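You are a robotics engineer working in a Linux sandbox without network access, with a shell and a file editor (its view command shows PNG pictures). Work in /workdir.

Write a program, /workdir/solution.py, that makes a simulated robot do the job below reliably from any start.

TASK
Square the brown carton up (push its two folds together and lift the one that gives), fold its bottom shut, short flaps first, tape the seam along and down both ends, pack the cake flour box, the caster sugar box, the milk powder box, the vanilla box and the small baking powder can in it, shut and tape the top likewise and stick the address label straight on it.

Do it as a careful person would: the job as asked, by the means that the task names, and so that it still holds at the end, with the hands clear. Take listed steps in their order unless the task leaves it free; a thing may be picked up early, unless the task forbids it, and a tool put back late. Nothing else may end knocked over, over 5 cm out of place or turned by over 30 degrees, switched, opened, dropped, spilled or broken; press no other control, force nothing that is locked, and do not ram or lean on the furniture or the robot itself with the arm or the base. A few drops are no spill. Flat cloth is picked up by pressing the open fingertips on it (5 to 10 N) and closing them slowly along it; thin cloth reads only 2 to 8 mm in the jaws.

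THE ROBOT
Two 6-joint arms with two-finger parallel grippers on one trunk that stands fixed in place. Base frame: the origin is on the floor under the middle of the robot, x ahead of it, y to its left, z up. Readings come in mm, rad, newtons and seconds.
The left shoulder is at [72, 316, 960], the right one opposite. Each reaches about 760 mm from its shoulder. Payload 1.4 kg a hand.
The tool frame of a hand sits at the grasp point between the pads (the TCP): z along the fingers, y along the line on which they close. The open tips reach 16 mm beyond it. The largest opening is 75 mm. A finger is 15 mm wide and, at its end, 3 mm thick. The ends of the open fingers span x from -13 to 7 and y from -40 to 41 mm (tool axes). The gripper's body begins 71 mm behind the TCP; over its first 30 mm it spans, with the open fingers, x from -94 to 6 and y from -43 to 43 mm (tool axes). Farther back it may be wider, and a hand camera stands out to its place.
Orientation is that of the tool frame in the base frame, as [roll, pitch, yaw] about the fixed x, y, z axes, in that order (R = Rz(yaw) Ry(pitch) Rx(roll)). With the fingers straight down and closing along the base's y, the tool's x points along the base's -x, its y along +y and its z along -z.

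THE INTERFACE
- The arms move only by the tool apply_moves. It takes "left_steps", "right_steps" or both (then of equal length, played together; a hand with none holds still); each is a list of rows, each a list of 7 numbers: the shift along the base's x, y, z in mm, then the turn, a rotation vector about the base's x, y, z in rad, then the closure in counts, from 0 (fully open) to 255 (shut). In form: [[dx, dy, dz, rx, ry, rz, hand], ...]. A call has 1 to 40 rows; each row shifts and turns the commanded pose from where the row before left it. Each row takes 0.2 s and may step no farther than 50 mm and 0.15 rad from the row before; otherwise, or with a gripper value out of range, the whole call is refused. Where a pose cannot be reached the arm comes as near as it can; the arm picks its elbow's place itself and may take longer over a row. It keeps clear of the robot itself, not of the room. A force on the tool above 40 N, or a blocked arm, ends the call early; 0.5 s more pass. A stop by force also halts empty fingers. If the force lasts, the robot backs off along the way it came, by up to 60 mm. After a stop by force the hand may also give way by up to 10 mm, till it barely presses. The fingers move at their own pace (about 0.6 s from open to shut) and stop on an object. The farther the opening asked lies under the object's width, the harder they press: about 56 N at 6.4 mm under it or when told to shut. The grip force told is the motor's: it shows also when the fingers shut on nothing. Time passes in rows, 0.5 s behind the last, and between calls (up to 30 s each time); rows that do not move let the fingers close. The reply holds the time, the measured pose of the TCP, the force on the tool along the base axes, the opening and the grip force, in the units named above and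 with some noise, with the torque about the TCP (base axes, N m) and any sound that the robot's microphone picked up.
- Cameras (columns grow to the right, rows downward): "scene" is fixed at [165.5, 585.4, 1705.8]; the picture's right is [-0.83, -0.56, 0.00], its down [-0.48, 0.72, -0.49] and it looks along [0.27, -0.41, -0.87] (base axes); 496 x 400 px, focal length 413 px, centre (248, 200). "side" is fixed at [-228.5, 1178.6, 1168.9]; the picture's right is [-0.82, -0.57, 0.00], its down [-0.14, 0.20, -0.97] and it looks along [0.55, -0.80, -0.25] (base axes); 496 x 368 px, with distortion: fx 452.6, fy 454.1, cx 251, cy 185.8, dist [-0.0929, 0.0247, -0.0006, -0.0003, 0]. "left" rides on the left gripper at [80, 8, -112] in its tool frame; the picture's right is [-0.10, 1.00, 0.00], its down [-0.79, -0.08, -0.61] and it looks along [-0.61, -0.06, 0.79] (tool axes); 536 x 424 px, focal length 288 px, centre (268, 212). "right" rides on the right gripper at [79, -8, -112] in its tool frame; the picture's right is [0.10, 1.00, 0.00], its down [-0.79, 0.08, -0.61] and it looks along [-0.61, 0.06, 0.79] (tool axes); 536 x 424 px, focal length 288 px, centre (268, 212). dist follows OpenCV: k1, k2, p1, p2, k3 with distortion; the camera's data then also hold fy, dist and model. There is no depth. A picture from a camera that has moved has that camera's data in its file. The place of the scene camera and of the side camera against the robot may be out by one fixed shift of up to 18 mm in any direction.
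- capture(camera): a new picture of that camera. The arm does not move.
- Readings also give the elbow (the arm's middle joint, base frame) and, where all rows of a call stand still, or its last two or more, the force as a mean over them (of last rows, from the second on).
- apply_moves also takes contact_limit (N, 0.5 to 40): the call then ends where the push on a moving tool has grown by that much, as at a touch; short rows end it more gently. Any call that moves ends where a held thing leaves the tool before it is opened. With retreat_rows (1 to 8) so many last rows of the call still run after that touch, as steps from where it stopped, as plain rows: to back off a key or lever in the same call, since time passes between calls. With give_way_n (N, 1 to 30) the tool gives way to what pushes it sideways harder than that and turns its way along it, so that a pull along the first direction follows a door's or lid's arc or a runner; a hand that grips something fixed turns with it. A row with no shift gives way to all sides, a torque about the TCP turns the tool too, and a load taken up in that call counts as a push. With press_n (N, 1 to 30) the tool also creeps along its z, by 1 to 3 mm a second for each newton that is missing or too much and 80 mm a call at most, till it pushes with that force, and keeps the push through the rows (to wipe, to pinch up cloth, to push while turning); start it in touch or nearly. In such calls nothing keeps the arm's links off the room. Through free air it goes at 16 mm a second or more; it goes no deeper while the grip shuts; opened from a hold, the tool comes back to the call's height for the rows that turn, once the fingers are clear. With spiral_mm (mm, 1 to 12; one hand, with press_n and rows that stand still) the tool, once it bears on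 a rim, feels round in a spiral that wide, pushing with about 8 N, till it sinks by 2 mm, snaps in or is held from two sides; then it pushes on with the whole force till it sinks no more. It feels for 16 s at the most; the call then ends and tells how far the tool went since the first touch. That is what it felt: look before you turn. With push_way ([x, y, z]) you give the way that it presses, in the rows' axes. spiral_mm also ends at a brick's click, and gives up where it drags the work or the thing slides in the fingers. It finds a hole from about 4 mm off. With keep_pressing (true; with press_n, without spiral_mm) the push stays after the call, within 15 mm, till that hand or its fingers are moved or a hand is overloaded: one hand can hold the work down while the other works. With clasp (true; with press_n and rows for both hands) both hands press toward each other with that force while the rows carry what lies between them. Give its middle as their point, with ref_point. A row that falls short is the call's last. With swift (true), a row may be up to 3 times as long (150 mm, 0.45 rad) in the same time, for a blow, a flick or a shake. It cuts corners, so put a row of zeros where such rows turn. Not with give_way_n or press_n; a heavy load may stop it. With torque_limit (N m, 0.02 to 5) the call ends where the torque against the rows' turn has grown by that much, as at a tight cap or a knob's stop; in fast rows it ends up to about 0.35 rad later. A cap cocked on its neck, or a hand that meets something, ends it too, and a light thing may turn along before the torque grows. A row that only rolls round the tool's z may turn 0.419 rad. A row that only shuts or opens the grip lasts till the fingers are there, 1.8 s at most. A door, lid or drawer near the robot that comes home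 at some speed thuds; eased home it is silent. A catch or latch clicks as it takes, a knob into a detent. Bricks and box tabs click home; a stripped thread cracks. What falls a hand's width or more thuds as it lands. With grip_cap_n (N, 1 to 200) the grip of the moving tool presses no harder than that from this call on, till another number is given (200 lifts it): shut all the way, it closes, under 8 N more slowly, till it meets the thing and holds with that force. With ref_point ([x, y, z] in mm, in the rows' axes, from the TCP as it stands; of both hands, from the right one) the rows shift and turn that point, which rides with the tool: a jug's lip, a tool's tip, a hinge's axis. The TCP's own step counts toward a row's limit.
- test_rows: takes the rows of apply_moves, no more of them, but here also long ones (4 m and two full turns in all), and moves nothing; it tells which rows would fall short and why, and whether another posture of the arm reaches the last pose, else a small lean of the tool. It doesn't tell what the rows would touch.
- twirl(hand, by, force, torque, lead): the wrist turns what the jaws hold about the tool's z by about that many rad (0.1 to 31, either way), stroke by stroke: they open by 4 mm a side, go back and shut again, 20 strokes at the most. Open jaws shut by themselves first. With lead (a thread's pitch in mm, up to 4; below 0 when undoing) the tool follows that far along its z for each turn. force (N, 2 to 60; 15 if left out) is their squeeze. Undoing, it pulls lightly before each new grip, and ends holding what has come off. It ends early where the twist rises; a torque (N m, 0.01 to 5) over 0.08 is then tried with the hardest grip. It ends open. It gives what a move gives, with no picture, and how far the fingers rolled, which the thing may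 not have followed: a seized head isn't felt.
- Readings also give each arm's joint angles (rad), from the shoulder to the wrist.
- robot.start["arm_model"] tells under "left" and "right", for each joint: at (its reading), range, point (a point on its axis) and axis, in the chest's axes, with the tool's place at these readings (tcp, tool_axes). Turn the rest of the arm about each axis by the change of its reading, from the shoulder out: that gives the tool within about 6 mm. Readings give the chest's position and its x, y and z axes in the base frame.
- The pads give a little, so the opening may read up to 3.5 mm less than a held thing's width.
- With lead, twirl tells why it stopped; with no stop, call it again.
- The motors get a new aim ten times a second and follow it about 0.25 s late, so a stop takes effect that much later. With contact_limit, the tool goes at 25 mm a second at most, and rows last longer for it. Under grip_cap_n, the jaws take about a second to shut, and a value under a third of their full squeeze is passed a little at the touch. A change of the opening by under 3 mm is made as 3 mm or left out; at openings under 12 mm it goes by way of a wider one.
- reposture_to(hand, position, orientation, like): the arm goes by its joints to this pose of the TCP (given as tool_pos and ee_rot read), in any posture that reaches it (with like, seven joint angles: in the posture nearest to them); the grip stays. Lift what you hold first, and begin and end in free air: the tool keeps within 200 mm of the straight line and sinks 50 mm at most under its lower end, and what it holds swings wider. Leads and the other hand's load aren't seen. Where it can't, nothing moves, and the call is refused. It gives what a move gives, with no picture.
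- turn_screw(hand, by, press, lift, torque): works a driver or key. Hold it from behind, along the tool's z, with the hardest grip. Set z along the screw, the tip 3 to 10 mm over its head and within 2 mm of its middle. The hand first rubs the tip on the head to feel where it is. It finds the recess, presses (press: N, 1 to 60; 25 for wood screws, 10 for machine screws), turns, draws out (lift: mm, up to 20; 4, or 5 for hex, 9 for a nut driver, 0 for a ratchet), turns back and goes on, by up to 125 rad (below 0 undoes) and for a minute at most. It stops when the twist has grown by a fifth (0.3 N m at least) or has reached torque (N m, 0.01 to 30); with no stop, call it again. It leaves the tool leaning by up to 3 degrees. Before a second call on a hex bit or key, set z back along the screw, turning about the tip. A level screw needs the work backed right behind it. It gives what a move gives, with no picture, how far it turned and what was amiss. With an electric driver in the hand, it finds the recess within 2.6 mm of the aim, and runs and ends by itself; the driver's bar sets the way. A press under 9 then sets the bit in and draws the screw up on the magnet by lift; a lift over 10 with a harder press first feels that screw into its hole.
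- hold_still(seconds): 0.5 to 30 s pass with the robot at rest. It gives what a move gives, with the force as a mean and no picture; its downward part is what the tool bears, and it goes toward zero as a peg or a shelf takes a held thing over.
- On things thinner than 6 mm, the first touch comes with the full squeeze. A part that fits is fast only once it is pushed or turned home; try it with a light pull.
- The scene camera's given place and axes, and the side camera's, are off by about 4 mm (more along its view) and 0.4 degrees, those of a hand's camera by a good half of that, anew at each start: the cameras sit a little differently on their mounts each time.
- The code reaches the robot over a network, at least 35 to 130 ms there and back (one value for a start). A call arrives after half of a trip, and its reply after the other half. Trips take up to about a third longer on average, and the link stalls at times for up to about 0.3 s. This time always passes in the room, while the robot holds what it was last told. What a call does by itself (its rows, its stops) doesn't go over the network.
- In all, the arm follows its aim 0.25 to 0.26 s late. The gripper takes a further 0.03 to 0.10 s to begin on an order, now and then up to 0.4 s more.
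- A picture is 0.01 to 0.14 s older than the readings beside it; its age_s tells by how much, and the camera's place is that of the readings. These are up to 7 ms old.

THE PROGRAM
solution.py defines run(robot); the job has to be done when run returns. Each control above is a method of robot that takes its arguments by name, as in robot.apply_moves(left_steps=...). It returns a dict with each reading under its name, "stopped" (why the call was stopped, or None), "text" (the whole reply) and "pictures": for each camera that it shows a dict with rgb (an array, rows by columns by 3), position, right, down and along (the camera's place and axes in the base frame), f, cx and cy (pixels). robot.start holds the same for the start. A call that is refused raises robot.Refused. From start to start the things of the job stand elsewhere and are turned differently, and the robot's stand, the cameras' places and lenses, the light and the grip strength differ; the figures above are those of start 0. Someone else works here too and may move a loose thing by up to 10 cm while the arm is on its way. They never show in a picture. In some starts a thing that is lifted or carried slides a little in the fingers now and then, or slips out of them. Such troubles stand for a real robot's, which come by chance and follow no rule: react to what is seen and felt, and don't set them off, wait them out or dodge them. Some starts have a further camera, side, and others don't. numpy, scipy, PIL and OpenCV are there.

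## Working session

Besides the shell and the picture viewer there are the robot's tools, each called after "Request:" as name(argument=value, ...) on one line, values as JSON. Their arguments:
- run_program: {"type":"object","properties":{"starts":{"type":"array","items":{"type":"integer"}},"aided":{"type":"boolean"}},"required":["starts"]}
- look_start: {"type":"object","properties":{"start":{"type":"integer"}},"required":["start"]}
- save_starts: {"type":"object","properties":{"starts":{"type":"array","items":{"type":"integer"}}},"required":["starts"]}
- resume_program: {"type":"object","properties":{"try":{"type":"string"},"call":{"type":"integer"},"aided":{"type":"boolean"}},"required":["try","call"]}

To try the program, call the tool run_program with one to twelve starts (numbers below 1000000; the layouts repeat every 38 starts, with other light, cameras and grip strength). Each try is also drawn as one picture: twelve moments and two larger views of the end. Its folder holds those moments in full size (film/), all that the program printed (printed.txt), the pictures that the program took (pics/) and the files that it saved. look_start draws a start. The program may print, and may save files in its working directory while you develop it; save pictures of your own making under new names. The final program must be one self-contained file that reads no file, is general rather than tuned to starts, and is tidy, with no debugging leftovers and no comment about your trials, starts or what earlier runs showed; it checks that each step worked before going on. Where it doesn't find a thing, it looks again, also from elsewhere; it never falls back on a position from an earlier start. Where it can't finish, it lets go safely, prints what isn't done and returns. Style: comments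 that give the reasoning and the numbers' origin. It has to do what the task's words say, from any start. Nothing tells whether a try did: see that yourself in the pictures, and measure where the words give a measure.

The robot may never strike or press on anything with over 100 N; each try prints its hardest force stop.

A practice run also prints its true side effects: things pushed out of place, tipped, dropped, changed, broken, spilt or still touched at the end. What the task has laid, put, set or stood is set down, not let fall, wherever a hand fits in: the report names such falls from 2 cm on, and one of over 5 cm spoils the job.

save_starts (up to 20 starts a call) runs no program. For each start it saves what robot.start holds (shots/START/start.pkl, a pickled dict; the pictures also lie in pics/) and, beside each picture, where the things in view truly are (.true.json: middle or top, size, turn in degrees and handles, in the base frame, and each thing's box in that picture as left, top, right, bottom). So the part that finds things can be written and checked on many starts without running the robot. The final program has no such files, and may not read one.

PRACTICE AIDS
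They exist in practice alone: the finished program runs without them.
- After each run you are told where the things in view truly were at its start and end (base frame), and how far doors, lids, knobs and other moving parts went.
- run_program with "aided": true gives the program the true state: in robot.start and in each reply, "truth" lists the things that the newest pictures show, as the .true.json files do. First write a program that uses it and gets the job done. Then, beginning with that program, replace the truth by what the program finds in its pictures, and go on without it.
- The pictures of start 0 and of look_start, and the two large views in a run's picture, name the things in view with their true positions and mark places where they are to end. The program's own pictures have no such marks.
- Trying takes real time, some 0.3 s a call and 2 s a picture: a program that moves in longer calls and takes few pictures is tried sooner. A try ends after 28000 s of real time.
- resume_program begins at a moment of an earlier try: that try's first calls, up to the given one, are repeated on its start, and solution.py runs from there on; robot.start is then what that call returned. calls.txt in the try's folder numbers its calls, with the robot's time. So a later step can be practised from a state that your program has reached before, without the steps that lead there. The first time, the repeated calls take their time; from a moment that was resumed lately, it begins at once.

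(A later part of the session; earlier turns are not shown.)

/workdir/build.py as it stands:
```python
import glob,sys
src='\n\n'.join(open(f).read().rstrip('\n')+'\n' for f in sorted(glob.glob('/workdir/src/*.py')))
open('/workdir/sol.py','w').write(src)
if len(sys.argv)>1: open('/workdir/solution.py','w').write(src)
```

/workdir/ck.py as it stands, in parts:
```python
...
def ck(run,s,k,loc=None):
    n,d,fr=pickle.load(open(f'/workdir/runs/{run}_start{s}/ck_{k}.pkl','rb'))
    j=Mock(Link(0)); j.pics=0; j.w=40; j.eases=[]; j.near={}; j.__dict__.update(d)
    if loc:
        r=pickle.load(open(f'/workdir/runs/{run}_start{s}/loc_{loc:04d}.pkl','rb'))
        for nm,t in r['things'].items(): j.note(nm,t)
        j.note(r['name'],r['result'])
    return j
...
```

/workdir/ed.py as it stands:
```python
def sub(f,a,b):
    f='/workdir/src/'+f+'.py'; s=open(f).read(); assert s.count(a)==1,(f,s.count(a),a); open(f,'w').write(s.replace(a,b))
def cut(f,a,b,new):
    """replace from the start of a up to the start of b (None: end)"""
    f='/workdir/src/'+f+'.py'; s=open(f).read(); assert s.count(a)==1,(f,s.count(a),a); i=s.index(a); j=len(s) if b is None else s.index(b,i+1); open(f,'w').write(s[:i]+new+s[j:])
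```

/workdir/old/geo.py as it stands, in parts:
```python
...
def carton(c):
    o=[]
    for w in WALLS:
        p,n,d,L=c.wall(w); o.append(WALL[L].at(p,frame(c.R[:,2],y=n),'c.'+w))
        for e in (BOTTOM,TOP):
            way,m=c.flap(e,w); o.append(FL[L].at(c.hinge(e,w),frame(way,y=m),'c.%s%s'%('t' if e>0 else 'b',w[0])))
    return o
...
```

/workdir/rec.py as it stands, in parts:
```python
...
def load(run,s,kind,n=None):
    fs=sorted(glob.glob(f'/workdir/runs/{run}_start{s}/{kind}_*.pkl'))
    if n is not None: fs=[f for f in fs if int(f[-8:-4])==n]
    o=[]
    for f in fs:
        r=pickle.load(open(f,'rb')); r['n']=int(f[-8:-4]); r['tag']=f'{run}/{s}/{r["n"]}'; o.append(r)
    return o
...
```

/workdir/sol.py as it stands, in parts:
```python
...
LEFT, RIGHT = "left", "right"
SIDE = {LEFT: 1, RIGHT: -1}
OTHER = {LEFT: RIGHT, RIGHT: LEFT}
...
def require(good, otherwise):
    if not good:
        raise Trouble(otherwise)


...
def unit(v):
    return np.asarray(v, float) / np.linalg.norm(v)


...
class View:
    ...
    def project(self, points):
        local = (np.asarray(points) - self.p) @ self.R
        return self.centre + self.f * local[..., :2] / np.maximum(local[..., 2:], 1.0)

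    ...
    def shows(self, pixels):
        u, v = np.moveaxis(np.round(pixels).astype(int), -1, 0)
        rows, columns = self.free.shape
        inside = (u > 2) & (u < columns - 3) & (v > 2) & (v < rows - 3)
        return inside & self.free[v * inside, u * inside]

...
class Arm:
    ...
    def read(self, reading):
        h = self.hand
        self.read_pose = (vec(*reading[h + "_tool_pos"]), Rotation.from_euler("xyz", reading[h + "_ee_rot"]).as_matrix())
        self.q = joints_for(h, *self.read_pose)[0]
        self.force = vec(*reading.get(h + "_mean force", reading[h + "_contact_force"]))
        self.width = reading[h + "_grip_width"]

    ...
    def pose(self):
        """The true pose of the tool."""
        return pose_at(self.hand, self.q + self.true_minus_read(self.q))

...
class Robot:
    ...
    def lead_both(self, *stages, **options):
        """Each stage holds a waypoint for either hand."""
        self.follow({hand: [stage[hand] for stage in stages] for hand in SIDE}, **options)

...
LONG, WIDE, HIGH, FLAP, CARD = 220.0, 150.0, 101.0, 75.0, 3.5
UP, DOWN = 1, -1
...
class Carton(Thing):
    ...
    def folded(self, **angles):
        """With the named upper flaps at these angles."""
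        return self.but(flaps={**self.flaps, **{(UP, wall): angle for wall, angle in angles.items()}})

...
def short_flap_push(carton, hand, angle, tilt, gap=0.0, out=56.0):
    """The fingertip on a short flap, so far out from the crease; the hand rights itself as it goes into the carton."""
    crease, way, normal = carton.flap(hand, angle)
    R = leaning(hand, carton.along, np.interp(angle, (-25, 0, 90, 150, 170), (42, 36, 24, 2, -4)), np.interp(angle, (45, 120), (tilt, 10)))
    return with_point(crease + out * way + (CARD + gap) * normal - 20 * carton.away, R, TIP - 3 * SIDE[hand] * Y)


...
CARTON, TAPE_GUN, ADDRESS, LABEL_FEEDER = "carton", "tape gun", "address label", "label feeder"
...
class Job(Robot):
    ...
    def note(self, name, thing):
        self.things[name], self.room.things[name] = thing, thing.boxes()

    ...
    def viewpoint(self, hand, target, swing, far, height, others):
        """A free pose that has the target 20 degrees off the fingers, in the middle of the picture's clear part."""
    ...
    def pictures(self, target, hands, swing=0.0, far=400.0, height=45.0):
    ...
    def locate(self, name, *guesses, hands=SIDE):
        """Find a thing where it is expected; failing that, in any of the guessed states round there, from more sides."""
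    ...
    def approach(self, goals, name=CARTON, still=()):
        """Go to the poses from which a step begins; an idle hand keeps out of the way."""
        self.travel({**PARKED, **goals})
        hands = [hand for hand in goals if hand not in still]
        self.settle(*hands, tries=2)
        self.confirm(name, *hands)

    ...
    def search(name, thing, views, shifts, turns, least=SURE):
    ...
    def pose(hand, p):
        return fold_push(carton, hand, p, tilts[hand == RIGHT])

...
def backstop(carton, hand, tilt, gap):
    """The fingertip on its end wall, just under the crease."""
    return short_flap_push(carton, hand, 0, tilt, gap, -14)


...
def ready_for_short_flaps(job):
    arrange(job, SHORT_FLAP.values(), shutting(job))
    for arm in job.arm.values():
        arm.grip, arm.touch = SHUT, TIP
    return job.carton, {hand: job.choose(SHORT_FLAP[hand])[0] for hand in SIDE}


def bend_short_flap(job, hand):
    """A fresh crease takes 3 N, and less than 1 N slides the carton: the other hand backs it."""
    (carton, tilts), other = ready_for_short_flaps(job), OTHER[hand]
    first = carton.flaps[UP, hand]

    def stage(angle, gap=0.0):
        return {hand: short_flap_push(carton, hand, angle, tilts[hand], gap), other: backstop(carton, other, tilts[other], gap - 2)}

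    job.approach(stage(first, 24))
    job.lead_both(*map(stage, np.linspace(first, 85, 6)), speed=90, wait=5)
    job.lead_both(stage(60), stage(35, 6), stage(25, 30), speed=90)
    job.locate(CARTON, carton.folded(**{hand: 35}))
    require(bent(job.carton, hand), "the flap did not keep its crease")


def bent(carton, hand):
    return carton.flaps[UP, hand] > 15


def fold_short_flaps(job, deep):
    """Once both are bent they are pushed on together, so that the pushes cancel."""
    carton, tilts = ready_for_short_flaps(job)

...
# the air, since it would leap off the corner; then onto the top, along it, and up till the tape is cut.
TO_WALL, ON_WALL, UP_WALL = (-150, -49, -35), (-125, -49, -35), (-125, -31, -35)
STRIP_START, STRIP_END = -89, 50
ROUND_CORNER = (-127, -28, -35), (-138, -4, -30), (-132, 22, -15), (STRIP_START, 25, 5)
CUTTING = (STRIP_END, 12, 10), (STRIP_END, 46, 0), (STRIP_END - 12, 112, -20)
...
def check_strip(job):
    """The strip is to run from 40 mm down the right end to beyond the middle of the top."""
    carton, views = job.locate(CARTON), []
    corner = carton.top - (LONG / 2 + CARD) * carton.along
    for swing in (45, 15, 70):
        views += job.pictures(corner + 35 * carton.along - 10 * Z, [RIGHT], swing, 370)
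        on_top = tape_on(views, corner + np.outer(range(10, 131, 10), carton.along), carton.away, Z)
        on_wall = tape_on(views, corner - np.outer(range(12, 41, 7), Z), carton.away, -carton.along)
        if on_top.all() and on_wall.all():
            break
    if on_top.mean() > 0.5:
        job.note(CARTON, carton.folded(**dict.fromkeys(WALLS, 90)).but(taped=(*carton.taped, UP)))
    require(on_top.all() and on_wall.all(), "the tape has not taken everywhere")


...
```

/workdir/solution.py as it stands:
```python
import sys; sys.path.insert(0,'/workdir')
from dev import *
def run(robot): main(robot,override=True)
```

View /workdir/v/a.png

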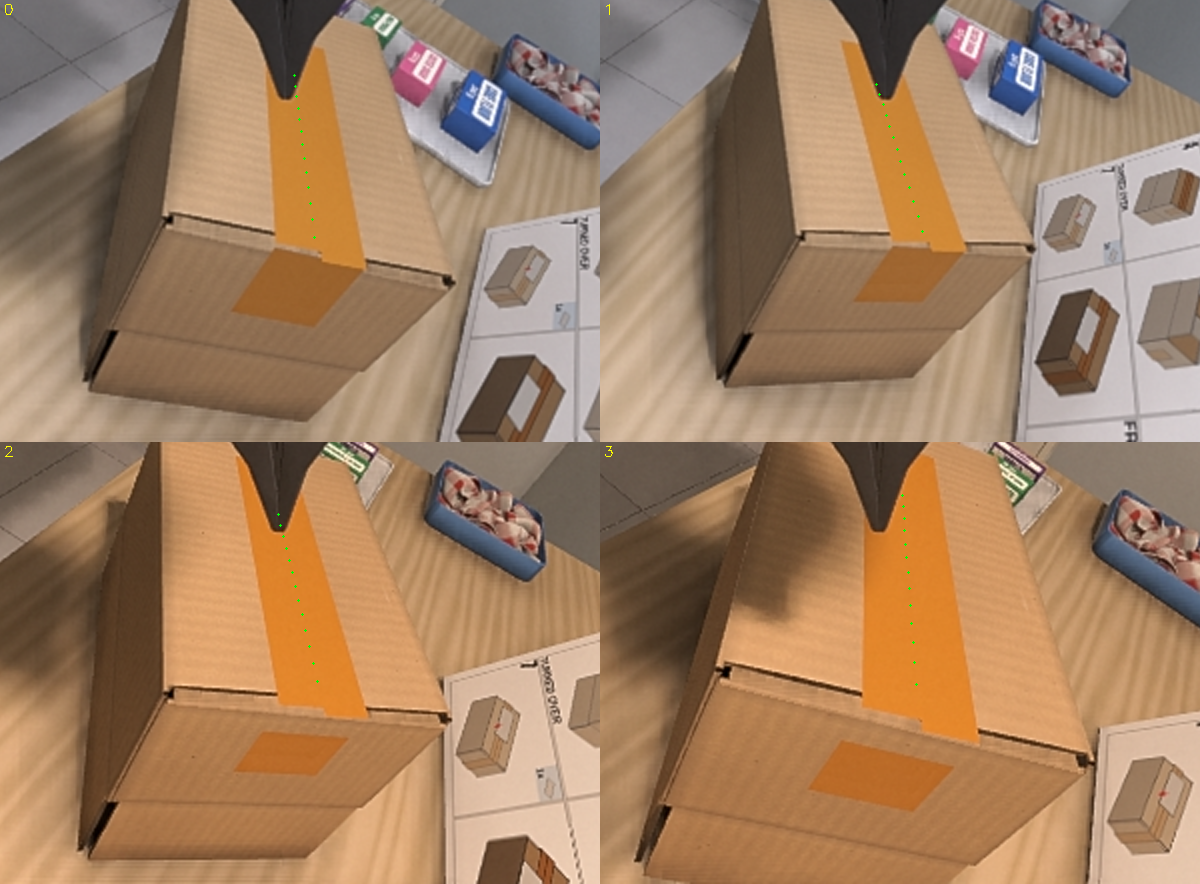

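```bash
cd /workdir && for s in 106 81 86 91; do echo == $s; grep -A3 -E "tape_up_wall:7" runs/077_start$s/moves.txt | head -0; python3 - <<E
import re
L=open('runs/077_start$s/moves.txt').read().split('\n')
o=[]
for i,l in enumerate(L):
    if 'tape_up_wall:11' in l and '!' not in l:
        j=i-1; rip2='rip' in L[j]; j-=rip2; rip1='rip' in L[j-1]
        k=[m for m in L[i:i+12] if 'tape_along_top:4 ' in m and '!' not in m]
        z=lambda t:int(re.search(r'r\[ *(-?\d+) +(-?\d+) +(-?\d+)\]',t)[3])
        top=z(k[0])-12 if k else 0
        print('  land',z(L[j])-top,rip1,'up',z(l)-top,rip2,re.search(r'e\[.*?\]',l)[0],re.search(r'F\[.*?\]',l)[0])
E
grep "tape [#.]" runs/077_start$s/log.txt | awk 'NR%3==0{printf "%s ",$4}'; echo; done
```

```text
== 106
  land -51 True up -33 True e[ 0 -5 -6] F[ 4 -8 -8]
  land -50 True up -31 True e[-1 -2 -5] F[ 4 -6 -7]
  land -44 True up -27 True e[-1 -4  0] F[ 4 -6 -7]
  land -49 True up -31 True e[ 0 -3 -4] F[ 5 -7 -8]
  land -46 True up -27 True e[-1 -4  0] F[ 4 -6 -8]
#..## ##### ##### ##### ##### 
== 81
  land -49 True up -33 True e[-3 -3  0] F[ 4 -6 -8]
  land -45 True up -30 True e[-1 -2  1] F[ 4 -6 -8]
  land -46 True up -29 True e[ 0 -2  2] F[ 5 -7 -8]
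  land -44 True up -29 True e[-1 -1  2] F[ 4 -6 -7]
  land -47 True up -30 True e[-1 -1  1] F[ 4 -6 -8]
##### ##### ##### ##### ##### 
== 86
  land -47 True up -29 True e[-6 -1  0] F[ 2 -7 -8]
  land -54 True up -35 True e[-1  1  3] F[ 3 -8 -8]
  land -48 True up -30 True e[-1  0 -1] F[ 2 -8 -9]
  land -47 True up -31 True e[ 0  0 -1] F[ 2 -8 -9]
  land -46 True up -31 True e[-2  0 -1] F[ 2 -8 -9]
##### ##### ##### ##### ##### 
== 91
  land -48 True up -34 True e[-1 -3 -4] F[ 3 -7 -8]
  land -48 True up -30 True e[-2 -2  1] F[ 3 -7 -9]
  land -47 True up -31 True e[-1 -1  0] F[ 3 -7 -8]
  land -49 True up -30 True e[-3 -2  1] F[ 3 -8 -7]
##### ##### ##### ##### 
```

```bash
cd /workdir && export OPENBLAS_NUM_THREADS=1 && python3 - <<'E'
from ed import *
cut('i_shut','def bend_short_flap','def bent(','''def bend_short_flap(job, hand):
    """A fresh crease takes 3 N, and less than 1 N slides the carton: the other hand backs it.

    The flap is pushed down a little as well, or the two pushes would tip the carton.
    """
    (carton, tilts), other = ready_for_short_flaps(job), OTHER[hand]
    first, inward = carton.flaps[UP, hand], -SIDE[hand] * carton.along

    def stage(angle, gap=0.0, force=0.0):
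        return {hand: (*short_flap_push(carton, hand, angle, tilts[hand], gap, 61), force * (inward - 0.25 * Z)),
                other: (*backstop(carton, other, tilts[other], gap), -0.9 * force * inward)}

    job.approach({either: pose[:2] for either, pose in stage(first, 24).items()})
    job.lead_both(stage(first, -2), speed=70, wait=1)
    job.lead_both(*(stage(first + more, -2, force) for more, force in ((3, 2), (6, 4.5), (16, 5), (28, 5), (45, 3.5), (65, 1.5), (85, 0))),
                  speed=50, wait=5)
    job.lead_both(stage(60), stage(35, 6), stage(25, 30), speed=90)
    job.locate(CARTON, carton.folded(**{hand: 35}))
    require(bent(job.carton, hand), "the flap did not keep its crease")


''')
sub('j_tape','(-125, -31, -35)','(-125, -25, -35)')
sub('j_tape','ROUND_CORNER = (-127, -28, -35)','ROUND_CORNER = (-128, -23, -35)')
sub('j_tape','''    for swing in (45, 15, 70):
        views += job.pictures(corner + 35 * carton.along - 10 * Z, [RIGHT], swing, 370)''','''    for swing, along in ((45, 85), (15, 45), (70, 120)):
        views += job.pictures(corner + along * carton.along - 10 * Z, [RIGHT], swing, 420)''')
E
python3 build.py; python3 - <<'E'
from ck import *
for run,s in (('077',81),('077',86),('077',106),('077',91)):
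    j=ck(run,s,5); c=j.carton.folded(near=90,far=90); j.note(CARTON,c); corner=c.top-(LONG/2+CARD)*c.along
    for swing,along in ((45,85),(15,45),(70,120)):
        p,R=j.viewpoint(RIGHT,corner+along*c.along-10*Z,swing,420,45,None)
        import glob; v=pickle.load(open(sorted(glob.glob(f'runs/{run}_start{s}/tape_*_1.pkl'))[0],'rb'))['views'][0]
        v.p,v.R=p+R@v.on_tool[0],R@v.on_tool[1]
        o=''
        for pts,nrm in ((corner+np.outer(range(10,131,10),c.along),Z),(corner-np.outer(range(12,41,7),Z),-c.along)):
            px=v.project(pts[:,None]+np.outer((-14,-8,8,14,-48,-40,40,48),c.away)); o+=''.join('#' if x else '.' for x in v.shows(px).all(1))+' f%.2f '%(unit(v.p-pts[0])@nrm)
        print(s,swing,o)
E
```

```text
81 45 ############# f0.65 ##### f0.58 
81 15 ##########... f0.71 ##### f0.23 
81 70 ############# f0.81 ..... f0.31 
86 45 ############# f0.66 ##### f0.64 
86 15 ##########... f0.72 ##### f0.32 
86 70 ############# f0.83 ..... f0.37 
106 45 ############. f0.79 ##### f0.35 
106 15 ############# f0.57 ##### f0.20 
106 70 ############# f0.66 ##... f0.36 
91 45 ############# f0.66 ##### f0.68 
91 15 ##########... f0.73 ##### f0.38 
91 70 ..########### f0.89 ..... f0.40 
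```

Request:
run_program(starts=[81,101,111,106], aided=true)

```text
start 81: the program ran to its end; ended at 1521 s after 766 calls; force stops 0; side effects: none; picture: runs/078_start81/film.png
truly, at the start (base frame, mm): brown carton middle [459.0, 129.0, 742.0], turned -97.0 degrees; cake flour box middle [605.0, 425.0, 764.0], turned -90.0 degrees; brown carton inside top [415.0, 135.0, 818.0], turned -97.0 degrees; caster sugar box middle [520.0, 425.0, 761.0], turned -90.0 degrees; milk powder box middle [443.0, 470.0, 759.0], turned -90.0 degrees; vanilla box middle [375.0, 465.0, 758.0], turned -90.0 degrees; small baking powder can middle [410.0, 367.0, 764.0], turned -90.0 degrees; address label middle [391.0, -378.0, 823.0], turned -90.0 degrees; label feeder middle [417.0, -377.0, 785.0], turned -90.0 degrees; tape board middle [475.0, -305.0, 744.0], turned -90.0 degrees; white goods tray middle [495.0, 425.0, 746.0], turned -90.0 degrees; red tape gun middle [478.0, -230.0, 777.0], turned 0.0 degrees; brown carton left bottom flap middle [379.0, 175.0, 748.0], turned to 0.0 degrees (shut 90.0, open 0.0); brown carton front bottom flap middle [371.0, 140.0, 742.0], turned to 0.0 degrees (shut 90.0, open 0.0); brown carton left wall middle [464.0, 164.0, 748.0], turned to 2.0 degrees (shut 90.0, open 0.0); brown carton right bottom flap middle [352.0, -44.0, 744.0], turned to -0.0 degrees (shut 90.0, open 0.0)
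truly, at the end (base frame, mm): brown carton middle [487.0, 39.0, 792.0], turned -81.0 degrees; cake flour box middle [385.0, -29.0, 767.0], turned 97.0 degrees; brown carton inside top [411.0, 27.0, 748.0], turned -81.0 degrees; caster sugar box middle [454.0, -13.0, 765.0], turned 96.0 degrees; milk powder box middle [442.0, 77.0, 762.0], turned -86.0 degrees; vanilla box middle [368.0, 85.0, 761.0], turned -84.0 degrees; small baking powder can middle [380.0, 2.0, 807.0], turned 106.0 degrees; address label middle [391.0, -378.0, 823.0], turned -90.0 degrees; brown carton right top flap middle [422.0, -47.0, 839.0], turned to 89.9 degrees (shut 90.0, open 0.0); brown carton back top flap middle [373.0, 19.0, 843.0], turned to 90.2 degrees (shut 90.0, open 0.0); brown carton left top flap middle [400.0, 99.0, 839.0], turned to 89.9 degrees (shut 90.0, open 0.0); brown carton front top flap middle [449.0, 33.0, 843.0], turned to 90.2 degrees (shut 90.0, open 0.0); brown carton right wall middle [428.0, -85.0, 792.0], turned to 89.1 degrees (shut 90.0, open 0.0); brown carton back wall middle [335.0, 13.0, 792.0], turned to 90.9 degrees (shut 90.0, open 0.0); brown carton left wall middle [393.0, 136.0, 792.0], turned to 89.1 degrees (shut 90.0, open 0.0); brown carton right bottom flap middle [422.0, -47.0, 745.0], turned to 89.7 degrees (shut 90.0, open 0.0)
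truly, parts that move: brown carton left bottom flap turns from 90 (shut) to 0 (open) degrees: 0 at the start, -0.1 to 141.3 on the way, 89.7 at the end; brown carton front bottom flap turns from 90 (shut) to 0 (open) degrees: 0 at the start, -0.8 to 90.4 on the way, 90 at the end; brown carton left wall turns from 90 (shut) to 0 (open) degrees: 2 at the start, 2 to 135 on the way, 89.1 at the end; brown carton right bottom flap turns from 90 (shut) to 0 (open) degrees: -0 at the start, -0 to 150.5 on the way, 89.7 at the end; brown carton left top flap turns from 90 (shut) to 0 (open) degrees: 0 at the start, -57.7 to 128.4 on the way, 89.9 at the end; brown carton right wall turns from 90 (shut) to 0 (open) degrees: 2 at the start, 2 to 135 on the way, 89.1 at the end; brown carton back bottom flap turns from 90 (shut) to 0 (open) degrees: 0 at the start, -16.3 to 90.4 on the way, 90 at the end; brown carton back wall turns from 90 (shut) to 0 (open) degrees: 178 at the start, 45 to 178 on the way, 90.9 at the end

start 101: the program ran to its end; ended at 913 s after 445 calls; force stops 0; side effects: none; picture: runs/078_start101/film.png
truly, at the start (base frame, mm): brown carton middle [463.0, 92.0, 742.0], turned -115.0 degrees; cake flour box middle [529.0, 359.0, 764.0], turned -92.0 degrees; brown carton inside top [422.0, 111.0, 818.0], turned -115.0 degrees; caster sugar box middle [444.0, 362.0, 761.0], turned -92.0 degrees; milk powder box middle [369.0, 409.0, 759.0], turned -92.0 degrees; vanilla box middle [301.0, 407.0, 758.0], turned -92.0 degrees; small baking powder can middle [333.0, 308.0, 764.0], turned -92.0 degrees; address label middle [416.0, -470.0, 823.0], turned -79.0 degrees; brown carton back bottom flap middle [319.0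, -6.0, 751.0], turned to 0.0 degrees (shut 90.0, open 0.0); brown carton right bottom flap middle [308.0, -39.0, 744.0], turned to -0.0 degrees (shut 90.0, open 0.0); brown carton back wall middle [399.0, -43.0, 751.0], turned to 178.0 degrees (shut 90.0, open 0.0); brown carton right wall middle [384.0, -75.0, 744.0], turned to 2.0 degrees (shut 90.0, open 0.0); brown carton front bottom flap middle [382.0, 130.0, 742.0], turned to 0.0 degrees (shut 90.0, open 0.0); brown carton left bottom flap middle [401.0, 160.0, 748.0], turned to 0.0 degrees (shut 90.0, open 0.0); brown carton back top flap middle [480.0, -81.0, 751.0], turned to 0.0 degrees (shut 90.0, open 0.0); brown carton right top flap middle [461.0, -111.0, 744.0], turned to -0.0 degrees (shut 90.0, open 0.0)
truly, at the end (base frame, mm): brown carton middle [467.0, 26.0, 866.0], turned 98.0 degrees; cake flour box middle [529.0, 359.0, 764.0], turned -92.0 degrees; brown carton inside top [391.0, 14.0, 911.0], turned 98.0 degrees; caster sugar box middle [444.0, 362.0, 761.0], turned -92.0 degrees; milk powder box middle [369.0, 409.0, 759.0], turned -92.0 degrees; vanilla box middle [301.0, 407.0, 758.0], turned -92.0 degrees; small baking powder can middle [333.0, 308.0, 764.0], turned -92.0 degrees; address label middle [416.0, -470.0, 823.0], turned -79.0 degrees; brown carton back bottom flap middle [352.0, 13.0, 917.0], turned to 90.3 degrees (shut 90.0, open 0.0); brown carton left bottom flap middle [403.0, -56.0, 913.0], turned to 90.0 degrees (shut 90.0, open 0.0); brown carton right bottom flap middle [379.0, 89.0, 913.0], turned to 90.0 degrees (shut 90.0, open 0.0); brown carton back wall middle [314.0, 8.0, 866.0], turned to 91.8 degrees (shut 90.0, open 0.0); brown carton left wall middle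 [407.0, -94.0, 866.0], turned to 88.2 degrees (shut 90.0, open 0.0); brown carton front bottom flap middle [429.0, 20.0, 917.0], turned to 90.3 degrees (shut 90.0, open 0.0); brown carton right wall middle [374.0, 127.0, 866.0], turned to 88.2 degrees (shut 90.0, open 0.0); brown carton back top flap middle [314.0, 8.0, 778.0], turned to -0.5 degrees (shut 90.0, open 0.0)
truly, parts that move: brown carton back bottom flap turns from 90 (shut) to 0 (open) degrees: 0 at the start, -14.8 to 90.3 on the way, 90.3 at the end; brown carton right bottom flap turns from 90 (shut) to 0 (open) degrees: -0 at the start, -0 to 145.8 on the way, 90 at the end; brown carton back wall turns from 90 (shut) to 0 (open) degrees: 178 at the start, 45 to 178 on the way, 91.8 at the end; brown carton right wall turns from 90 (shut) to 0 (open) degrees: 2 at the start, 2 to 135 on the way, 88.2 at the end; brown carton front bottom flap turns from 90 (shut) to 0 (open) degrees: 0 at the start, -0.8 to 90.3 on the way, 90.3 at the end; brown carton left bottom flap turns from 90 (shut) to 0 (open) degrees: 0 at the start, 0 to 142.6 on the way, 90 at the end; brown carton back top flap turns from 90 (shut) to 0 (open) degrees: 0 at the start, -0.5 to 6.5 on the way, -0.5 at the end; brown carton right top flap turns from 90 (shut) to 0 (open) degrees: -0 at the start, -0 to -0 on the way, 0 at the end

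start 111: the program ran to its end; ended at 1599 s after 798 calls; force stops 1, the hardest at 40 N; side effects: none; picture: runs/078_start111/film.png
truly, at the start (base frame, mm): brown carton middle [437.0, 12.0, 742.0], turned -89.0 degrees; cake flour box middle [389.0, 282.0, 764.0], turned -177.0 degrees; brown carton inside top [392.0, 11.0, 818.0], turned -89.0 degrees; caster sugar box middle [384.0, 367.0, 761.0], turned -177.0 degrees; milk powder box middle [424.0, 447.0, 759.0], turned -177.0 degrees; vanilla box middle [415.0, 514.0, 758.0], turned -177.0 degrees; small baking powder can middle [320.0, 473.0, 764.0], turned -177.0 degrees; address label middle [370.0, -504.0, 823.0], turned -81.0 degrees; label feeder middle [396.0, -500.0, 785.0], turned -81.0 degrees; red tape gun middle [434.0, -344.0, 777.0], turned 9.0 degrees; tape board middle [443.0, -419.0, 744.0], turned -81.0 degrees; white goods tray middle [383.0, 392.0, 746.0], turned -177.0 degrees; brown carton right bottom flap middle [354.0, -174.0, 744.0], turned to -0.0 degrees (shut 90.0, open 0.0); brown carton back bottom flap middle [349.0, -139.0, 751.0], turned to 0.0 degrees (shut 90.0, open 0.0); brown carton right wall middle [439.0, -173.0, 744.0], turned to 2.0 degrees (shut 90.0, open 0.0); brown carton back wall middle [438.0, -138.0, 751.0], turned to 178.0 degrees (shut 90.0, open 0.0)
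truly, at the end (base frame, mm): brown carton middle [381.0, 16.0, 792.0], turned -84.0 degrees; cake flour box middle [287.0, -48.0, 767.0], turned -85.0 degrees; brown carton inside top [305.0, 8.0, 748.0], turned -84.0 degrees; caster sugar box middle [348.0, -40.0, 765.0], turned -88.0 degrees; milk powder box middle [350.0, 55.0, 762.0], turned -88.0 degrees; vanilla box middle [269.0, 60.0, 761.0], turned -87.0 degrees; small baking powder can middle [279.0, -23.0, 807.0], turned -17.0 degrees; address label middle [370.0, -504.0, 823.0], turned -81.0 degrees; brown carton left top flap middle [297.0, 81.0, 839.0], turned to 89.9 degrees (shut 90.0, open 0.0); brown carton right top flap middle [313.0, -66.0, 839.0], turned to 89.9 degrees (shut 90.0, open 0.0); brown carton back top flap middle [267.0, 4.0, 843.0], turned to 90.2 degrees (shut 90.0, open 0.0); brown carton front top flap middle [343.0, 12.0, 843.0], turned to 90.2 degrees (shut 90.0, open 0.0); brown carton left wall middle [293.0, 119.0, 792.0], turned to 89.9 degrees (shut 90.0, open 0.0); brown carton right wall middle [316.0, -104.0, 792.0], turned to 89.9 degrees (shut 90.0, open 0.0); brown carton back wall middle [229.0, 0.0, 792.0], turned to 90.1 degrees (shut 90.0, open 0.0); brown carton left bottom flap middle [297.0, 81.0, 745.0], turned to 89.7 degrees (shut 90.0, open 0.0)
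truly, parts that move: brown carton right bottom flap turns from 90 (shut) to 0 (open) degrees: -0 at the start, -0 to 149.1 on the way, 89.7 at the end; brown carton back bottom flap turns from 90 (shut) to 0 (open) degrees: 0 at the start, -5.1 to 90.3 on the way, 90 at the end; brown carton right wall turns from 90 (shut) to 0 (open) degrees: 2 at the start, 2 to 135 on the way, 89.9 at the end; brown carton back wall turns from 90 (shut) to 0 (open) degrees: 178 at the start, 45 to 178 on the way, 90.1 at the end; brown carton right top flap turns from 90 (shut) to 0 (open) degrees: -0 at the start, -64.4 to 98.7 on the way, 89.9 at the end; brown carton back top flap turns from 90 (shut) to 0 (open) degrees: 0 at the start, -18.2 to 90.3 on the way, 90.2 at the end; brown carton left bottom flap turns from 90 (shut) to 0 (open) degrees: 0 at the start, 0 to 146 on the way, 89.7 at the end; brown carton left wall turns from 90 (shut) to 0 (open) degrees: 2 at the start, 2 to 135 on the way, 89.9 at the end

start 106: the program ran to its end; ended at 783 s after 372 calls; force stops 0; side effects: none; picture: runs/078_start106/film.png
truly, at the start (base frame, mm): brown carton middle [469.0, -35.0, 742.0], turned -110.0 degrees; cake flour box middle [426.0, 235.0, 764.0], turned 176.0 degrees; brown carton inside top [427.0, -20.0, 818.0], turned -110.0 degrees; caster sugar box middle [432.0, 320.0, 761.0], turned 176.0 degrees; milk powder box middle [483.0, 394.0, 759.0], turned 176.0 degrees; vanilla box middle [483.0, 462.0, 758.0], turned 176.0 degrees; small baking powder can middle [382.0, 434.0, 764.0], turned 176.0 degrees; address label middle [456.0, -552.0, 823.0], turned -85.0 degrees; label feeder middle [481.0, -550.0, 785.0], turned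 -85.0 degrees; brown carton right wall middle [407.0, -210.0, 744.0], turned to 2.0 degrees (shut 90.0, open 0.0); brown carton right bottom flap middle [327.0, -181.0, 744.0], turned to -0.0 degrees (shut 90.0, open 0.0); red tape gun middle [531.0, -398.0, 777.0], turned 5.0 degrees; tape board middle [534.0, -473.0, 744.0], turned -85.0 degrees; brown carton right top flap middle [487.0, -238.0, 744.0], turned to -0.0 degrees (shut 90.0, open 0.0); brown carton back wall middle [419.0, -176.0, 751.0], turned to 178.0 degrees (shut 90.0, open 0.0); brown carton back bottom flap middle [335.0, -147.0, 751.0], turned to 0.0 degrees (shut 90.0, open 0.0)
truly, at the end (base frame, mm): brown carton middle [456.0, 14.0, 742.0], turned 119.0 degrees; cake flour box middle [426.0, 235.0, 764.0], turned 176.0 degrees; brown carton inside top [495.0, 36.0, 818.0], turned 119.0 degrees; caster sugar box middle [432.0, 320.0, 761.0], turned 176.0 degrees; milk powder box middle [483.0, 394.0, 759.0], turned 176.0 degrees; vanilla box middle [483.0, 462.0, 758.0], turned 176.0 degrees; small baking powder can middle [382.0, 434.0, 764.0], turned 176.0 degrees; address label middle [455.0, -552.0, 823.0], turned -85.0 degrees; brown carton back top flap middle [376.0, -24.0, 894.0], turned to 1.3 degrees (shut 90.0, open 0.0); brown carton back wall middle [453.0, 20.0, 895.0], turned to 92.5 degrees (shut 90.0, open 0.0); brown carton right top flap middle [326.0, 73.0, 818.0], turned to -0.3 degrees (shut 90.0, open 0.0); brown carton left top flap middle [435.0, -122.0, 819.0], turned to -0.5 degrees (shut 90.0, open 0.0); brown carton right wall middle [400.0, 115.0, 819.0], turned to 87.5 degrees (shut 90.0, open 0.0); brown carton back bottom flap middle [497.0, 45.0, 857.0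], turned to 90.3 degrees (shut 90.0, open 0.0); brown carton right bottom flap middle [459.0, 104.0, 820.0], turned to 90.0 degrees (shut 90.0, open 0.0); brown carton left wall middle [509.0, -80.0, 819.0], turned to 87.5 degrees (shut 90.0, open 0.0)
truly, parts that move: brown carton right wall turns from 90 (shut) to 0 (open) degrees: 2 at the start, 2 to 135 on the way, 87.5 at the end; brown carton right bottom flap turns from 90 (shut) to 0 (open) degrees: -0 at the start, -0 to 147.8 on the way, 90 at the end; brown carton right top flap turns from 90 (shut) to 0 (open) degrees: -0 at the start, -0.3 to -0 on the way, -0.3 at the end; brown carton back wall turns from 90 (shut) to 0 (open) degrees: 178 at the start, 45 to 178 on the way, 92.5 at the end; brown carton back bottom flap turns from 90 (shut) to 0 (open) degrees: 0 at the start, -2.3 to 90.3 on the way, 90.3 at the end; brown carton back top flap turns from 90 (shut) to 0 (open) degrees: 0 at the start, 0 to 7.8 on the way, 1.3 at the end; brown carton left bottom flap turns from 90 (shut) to 0 (open) degrees: 0 at the start, 0 to 145.8 on the way, 90 at the end; brown carton front bottom flap turns from 90 (shut) to 0 (open) degrees: 0 at the start, -1.1 to 90.3 on the way, 90.3 at the end
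```

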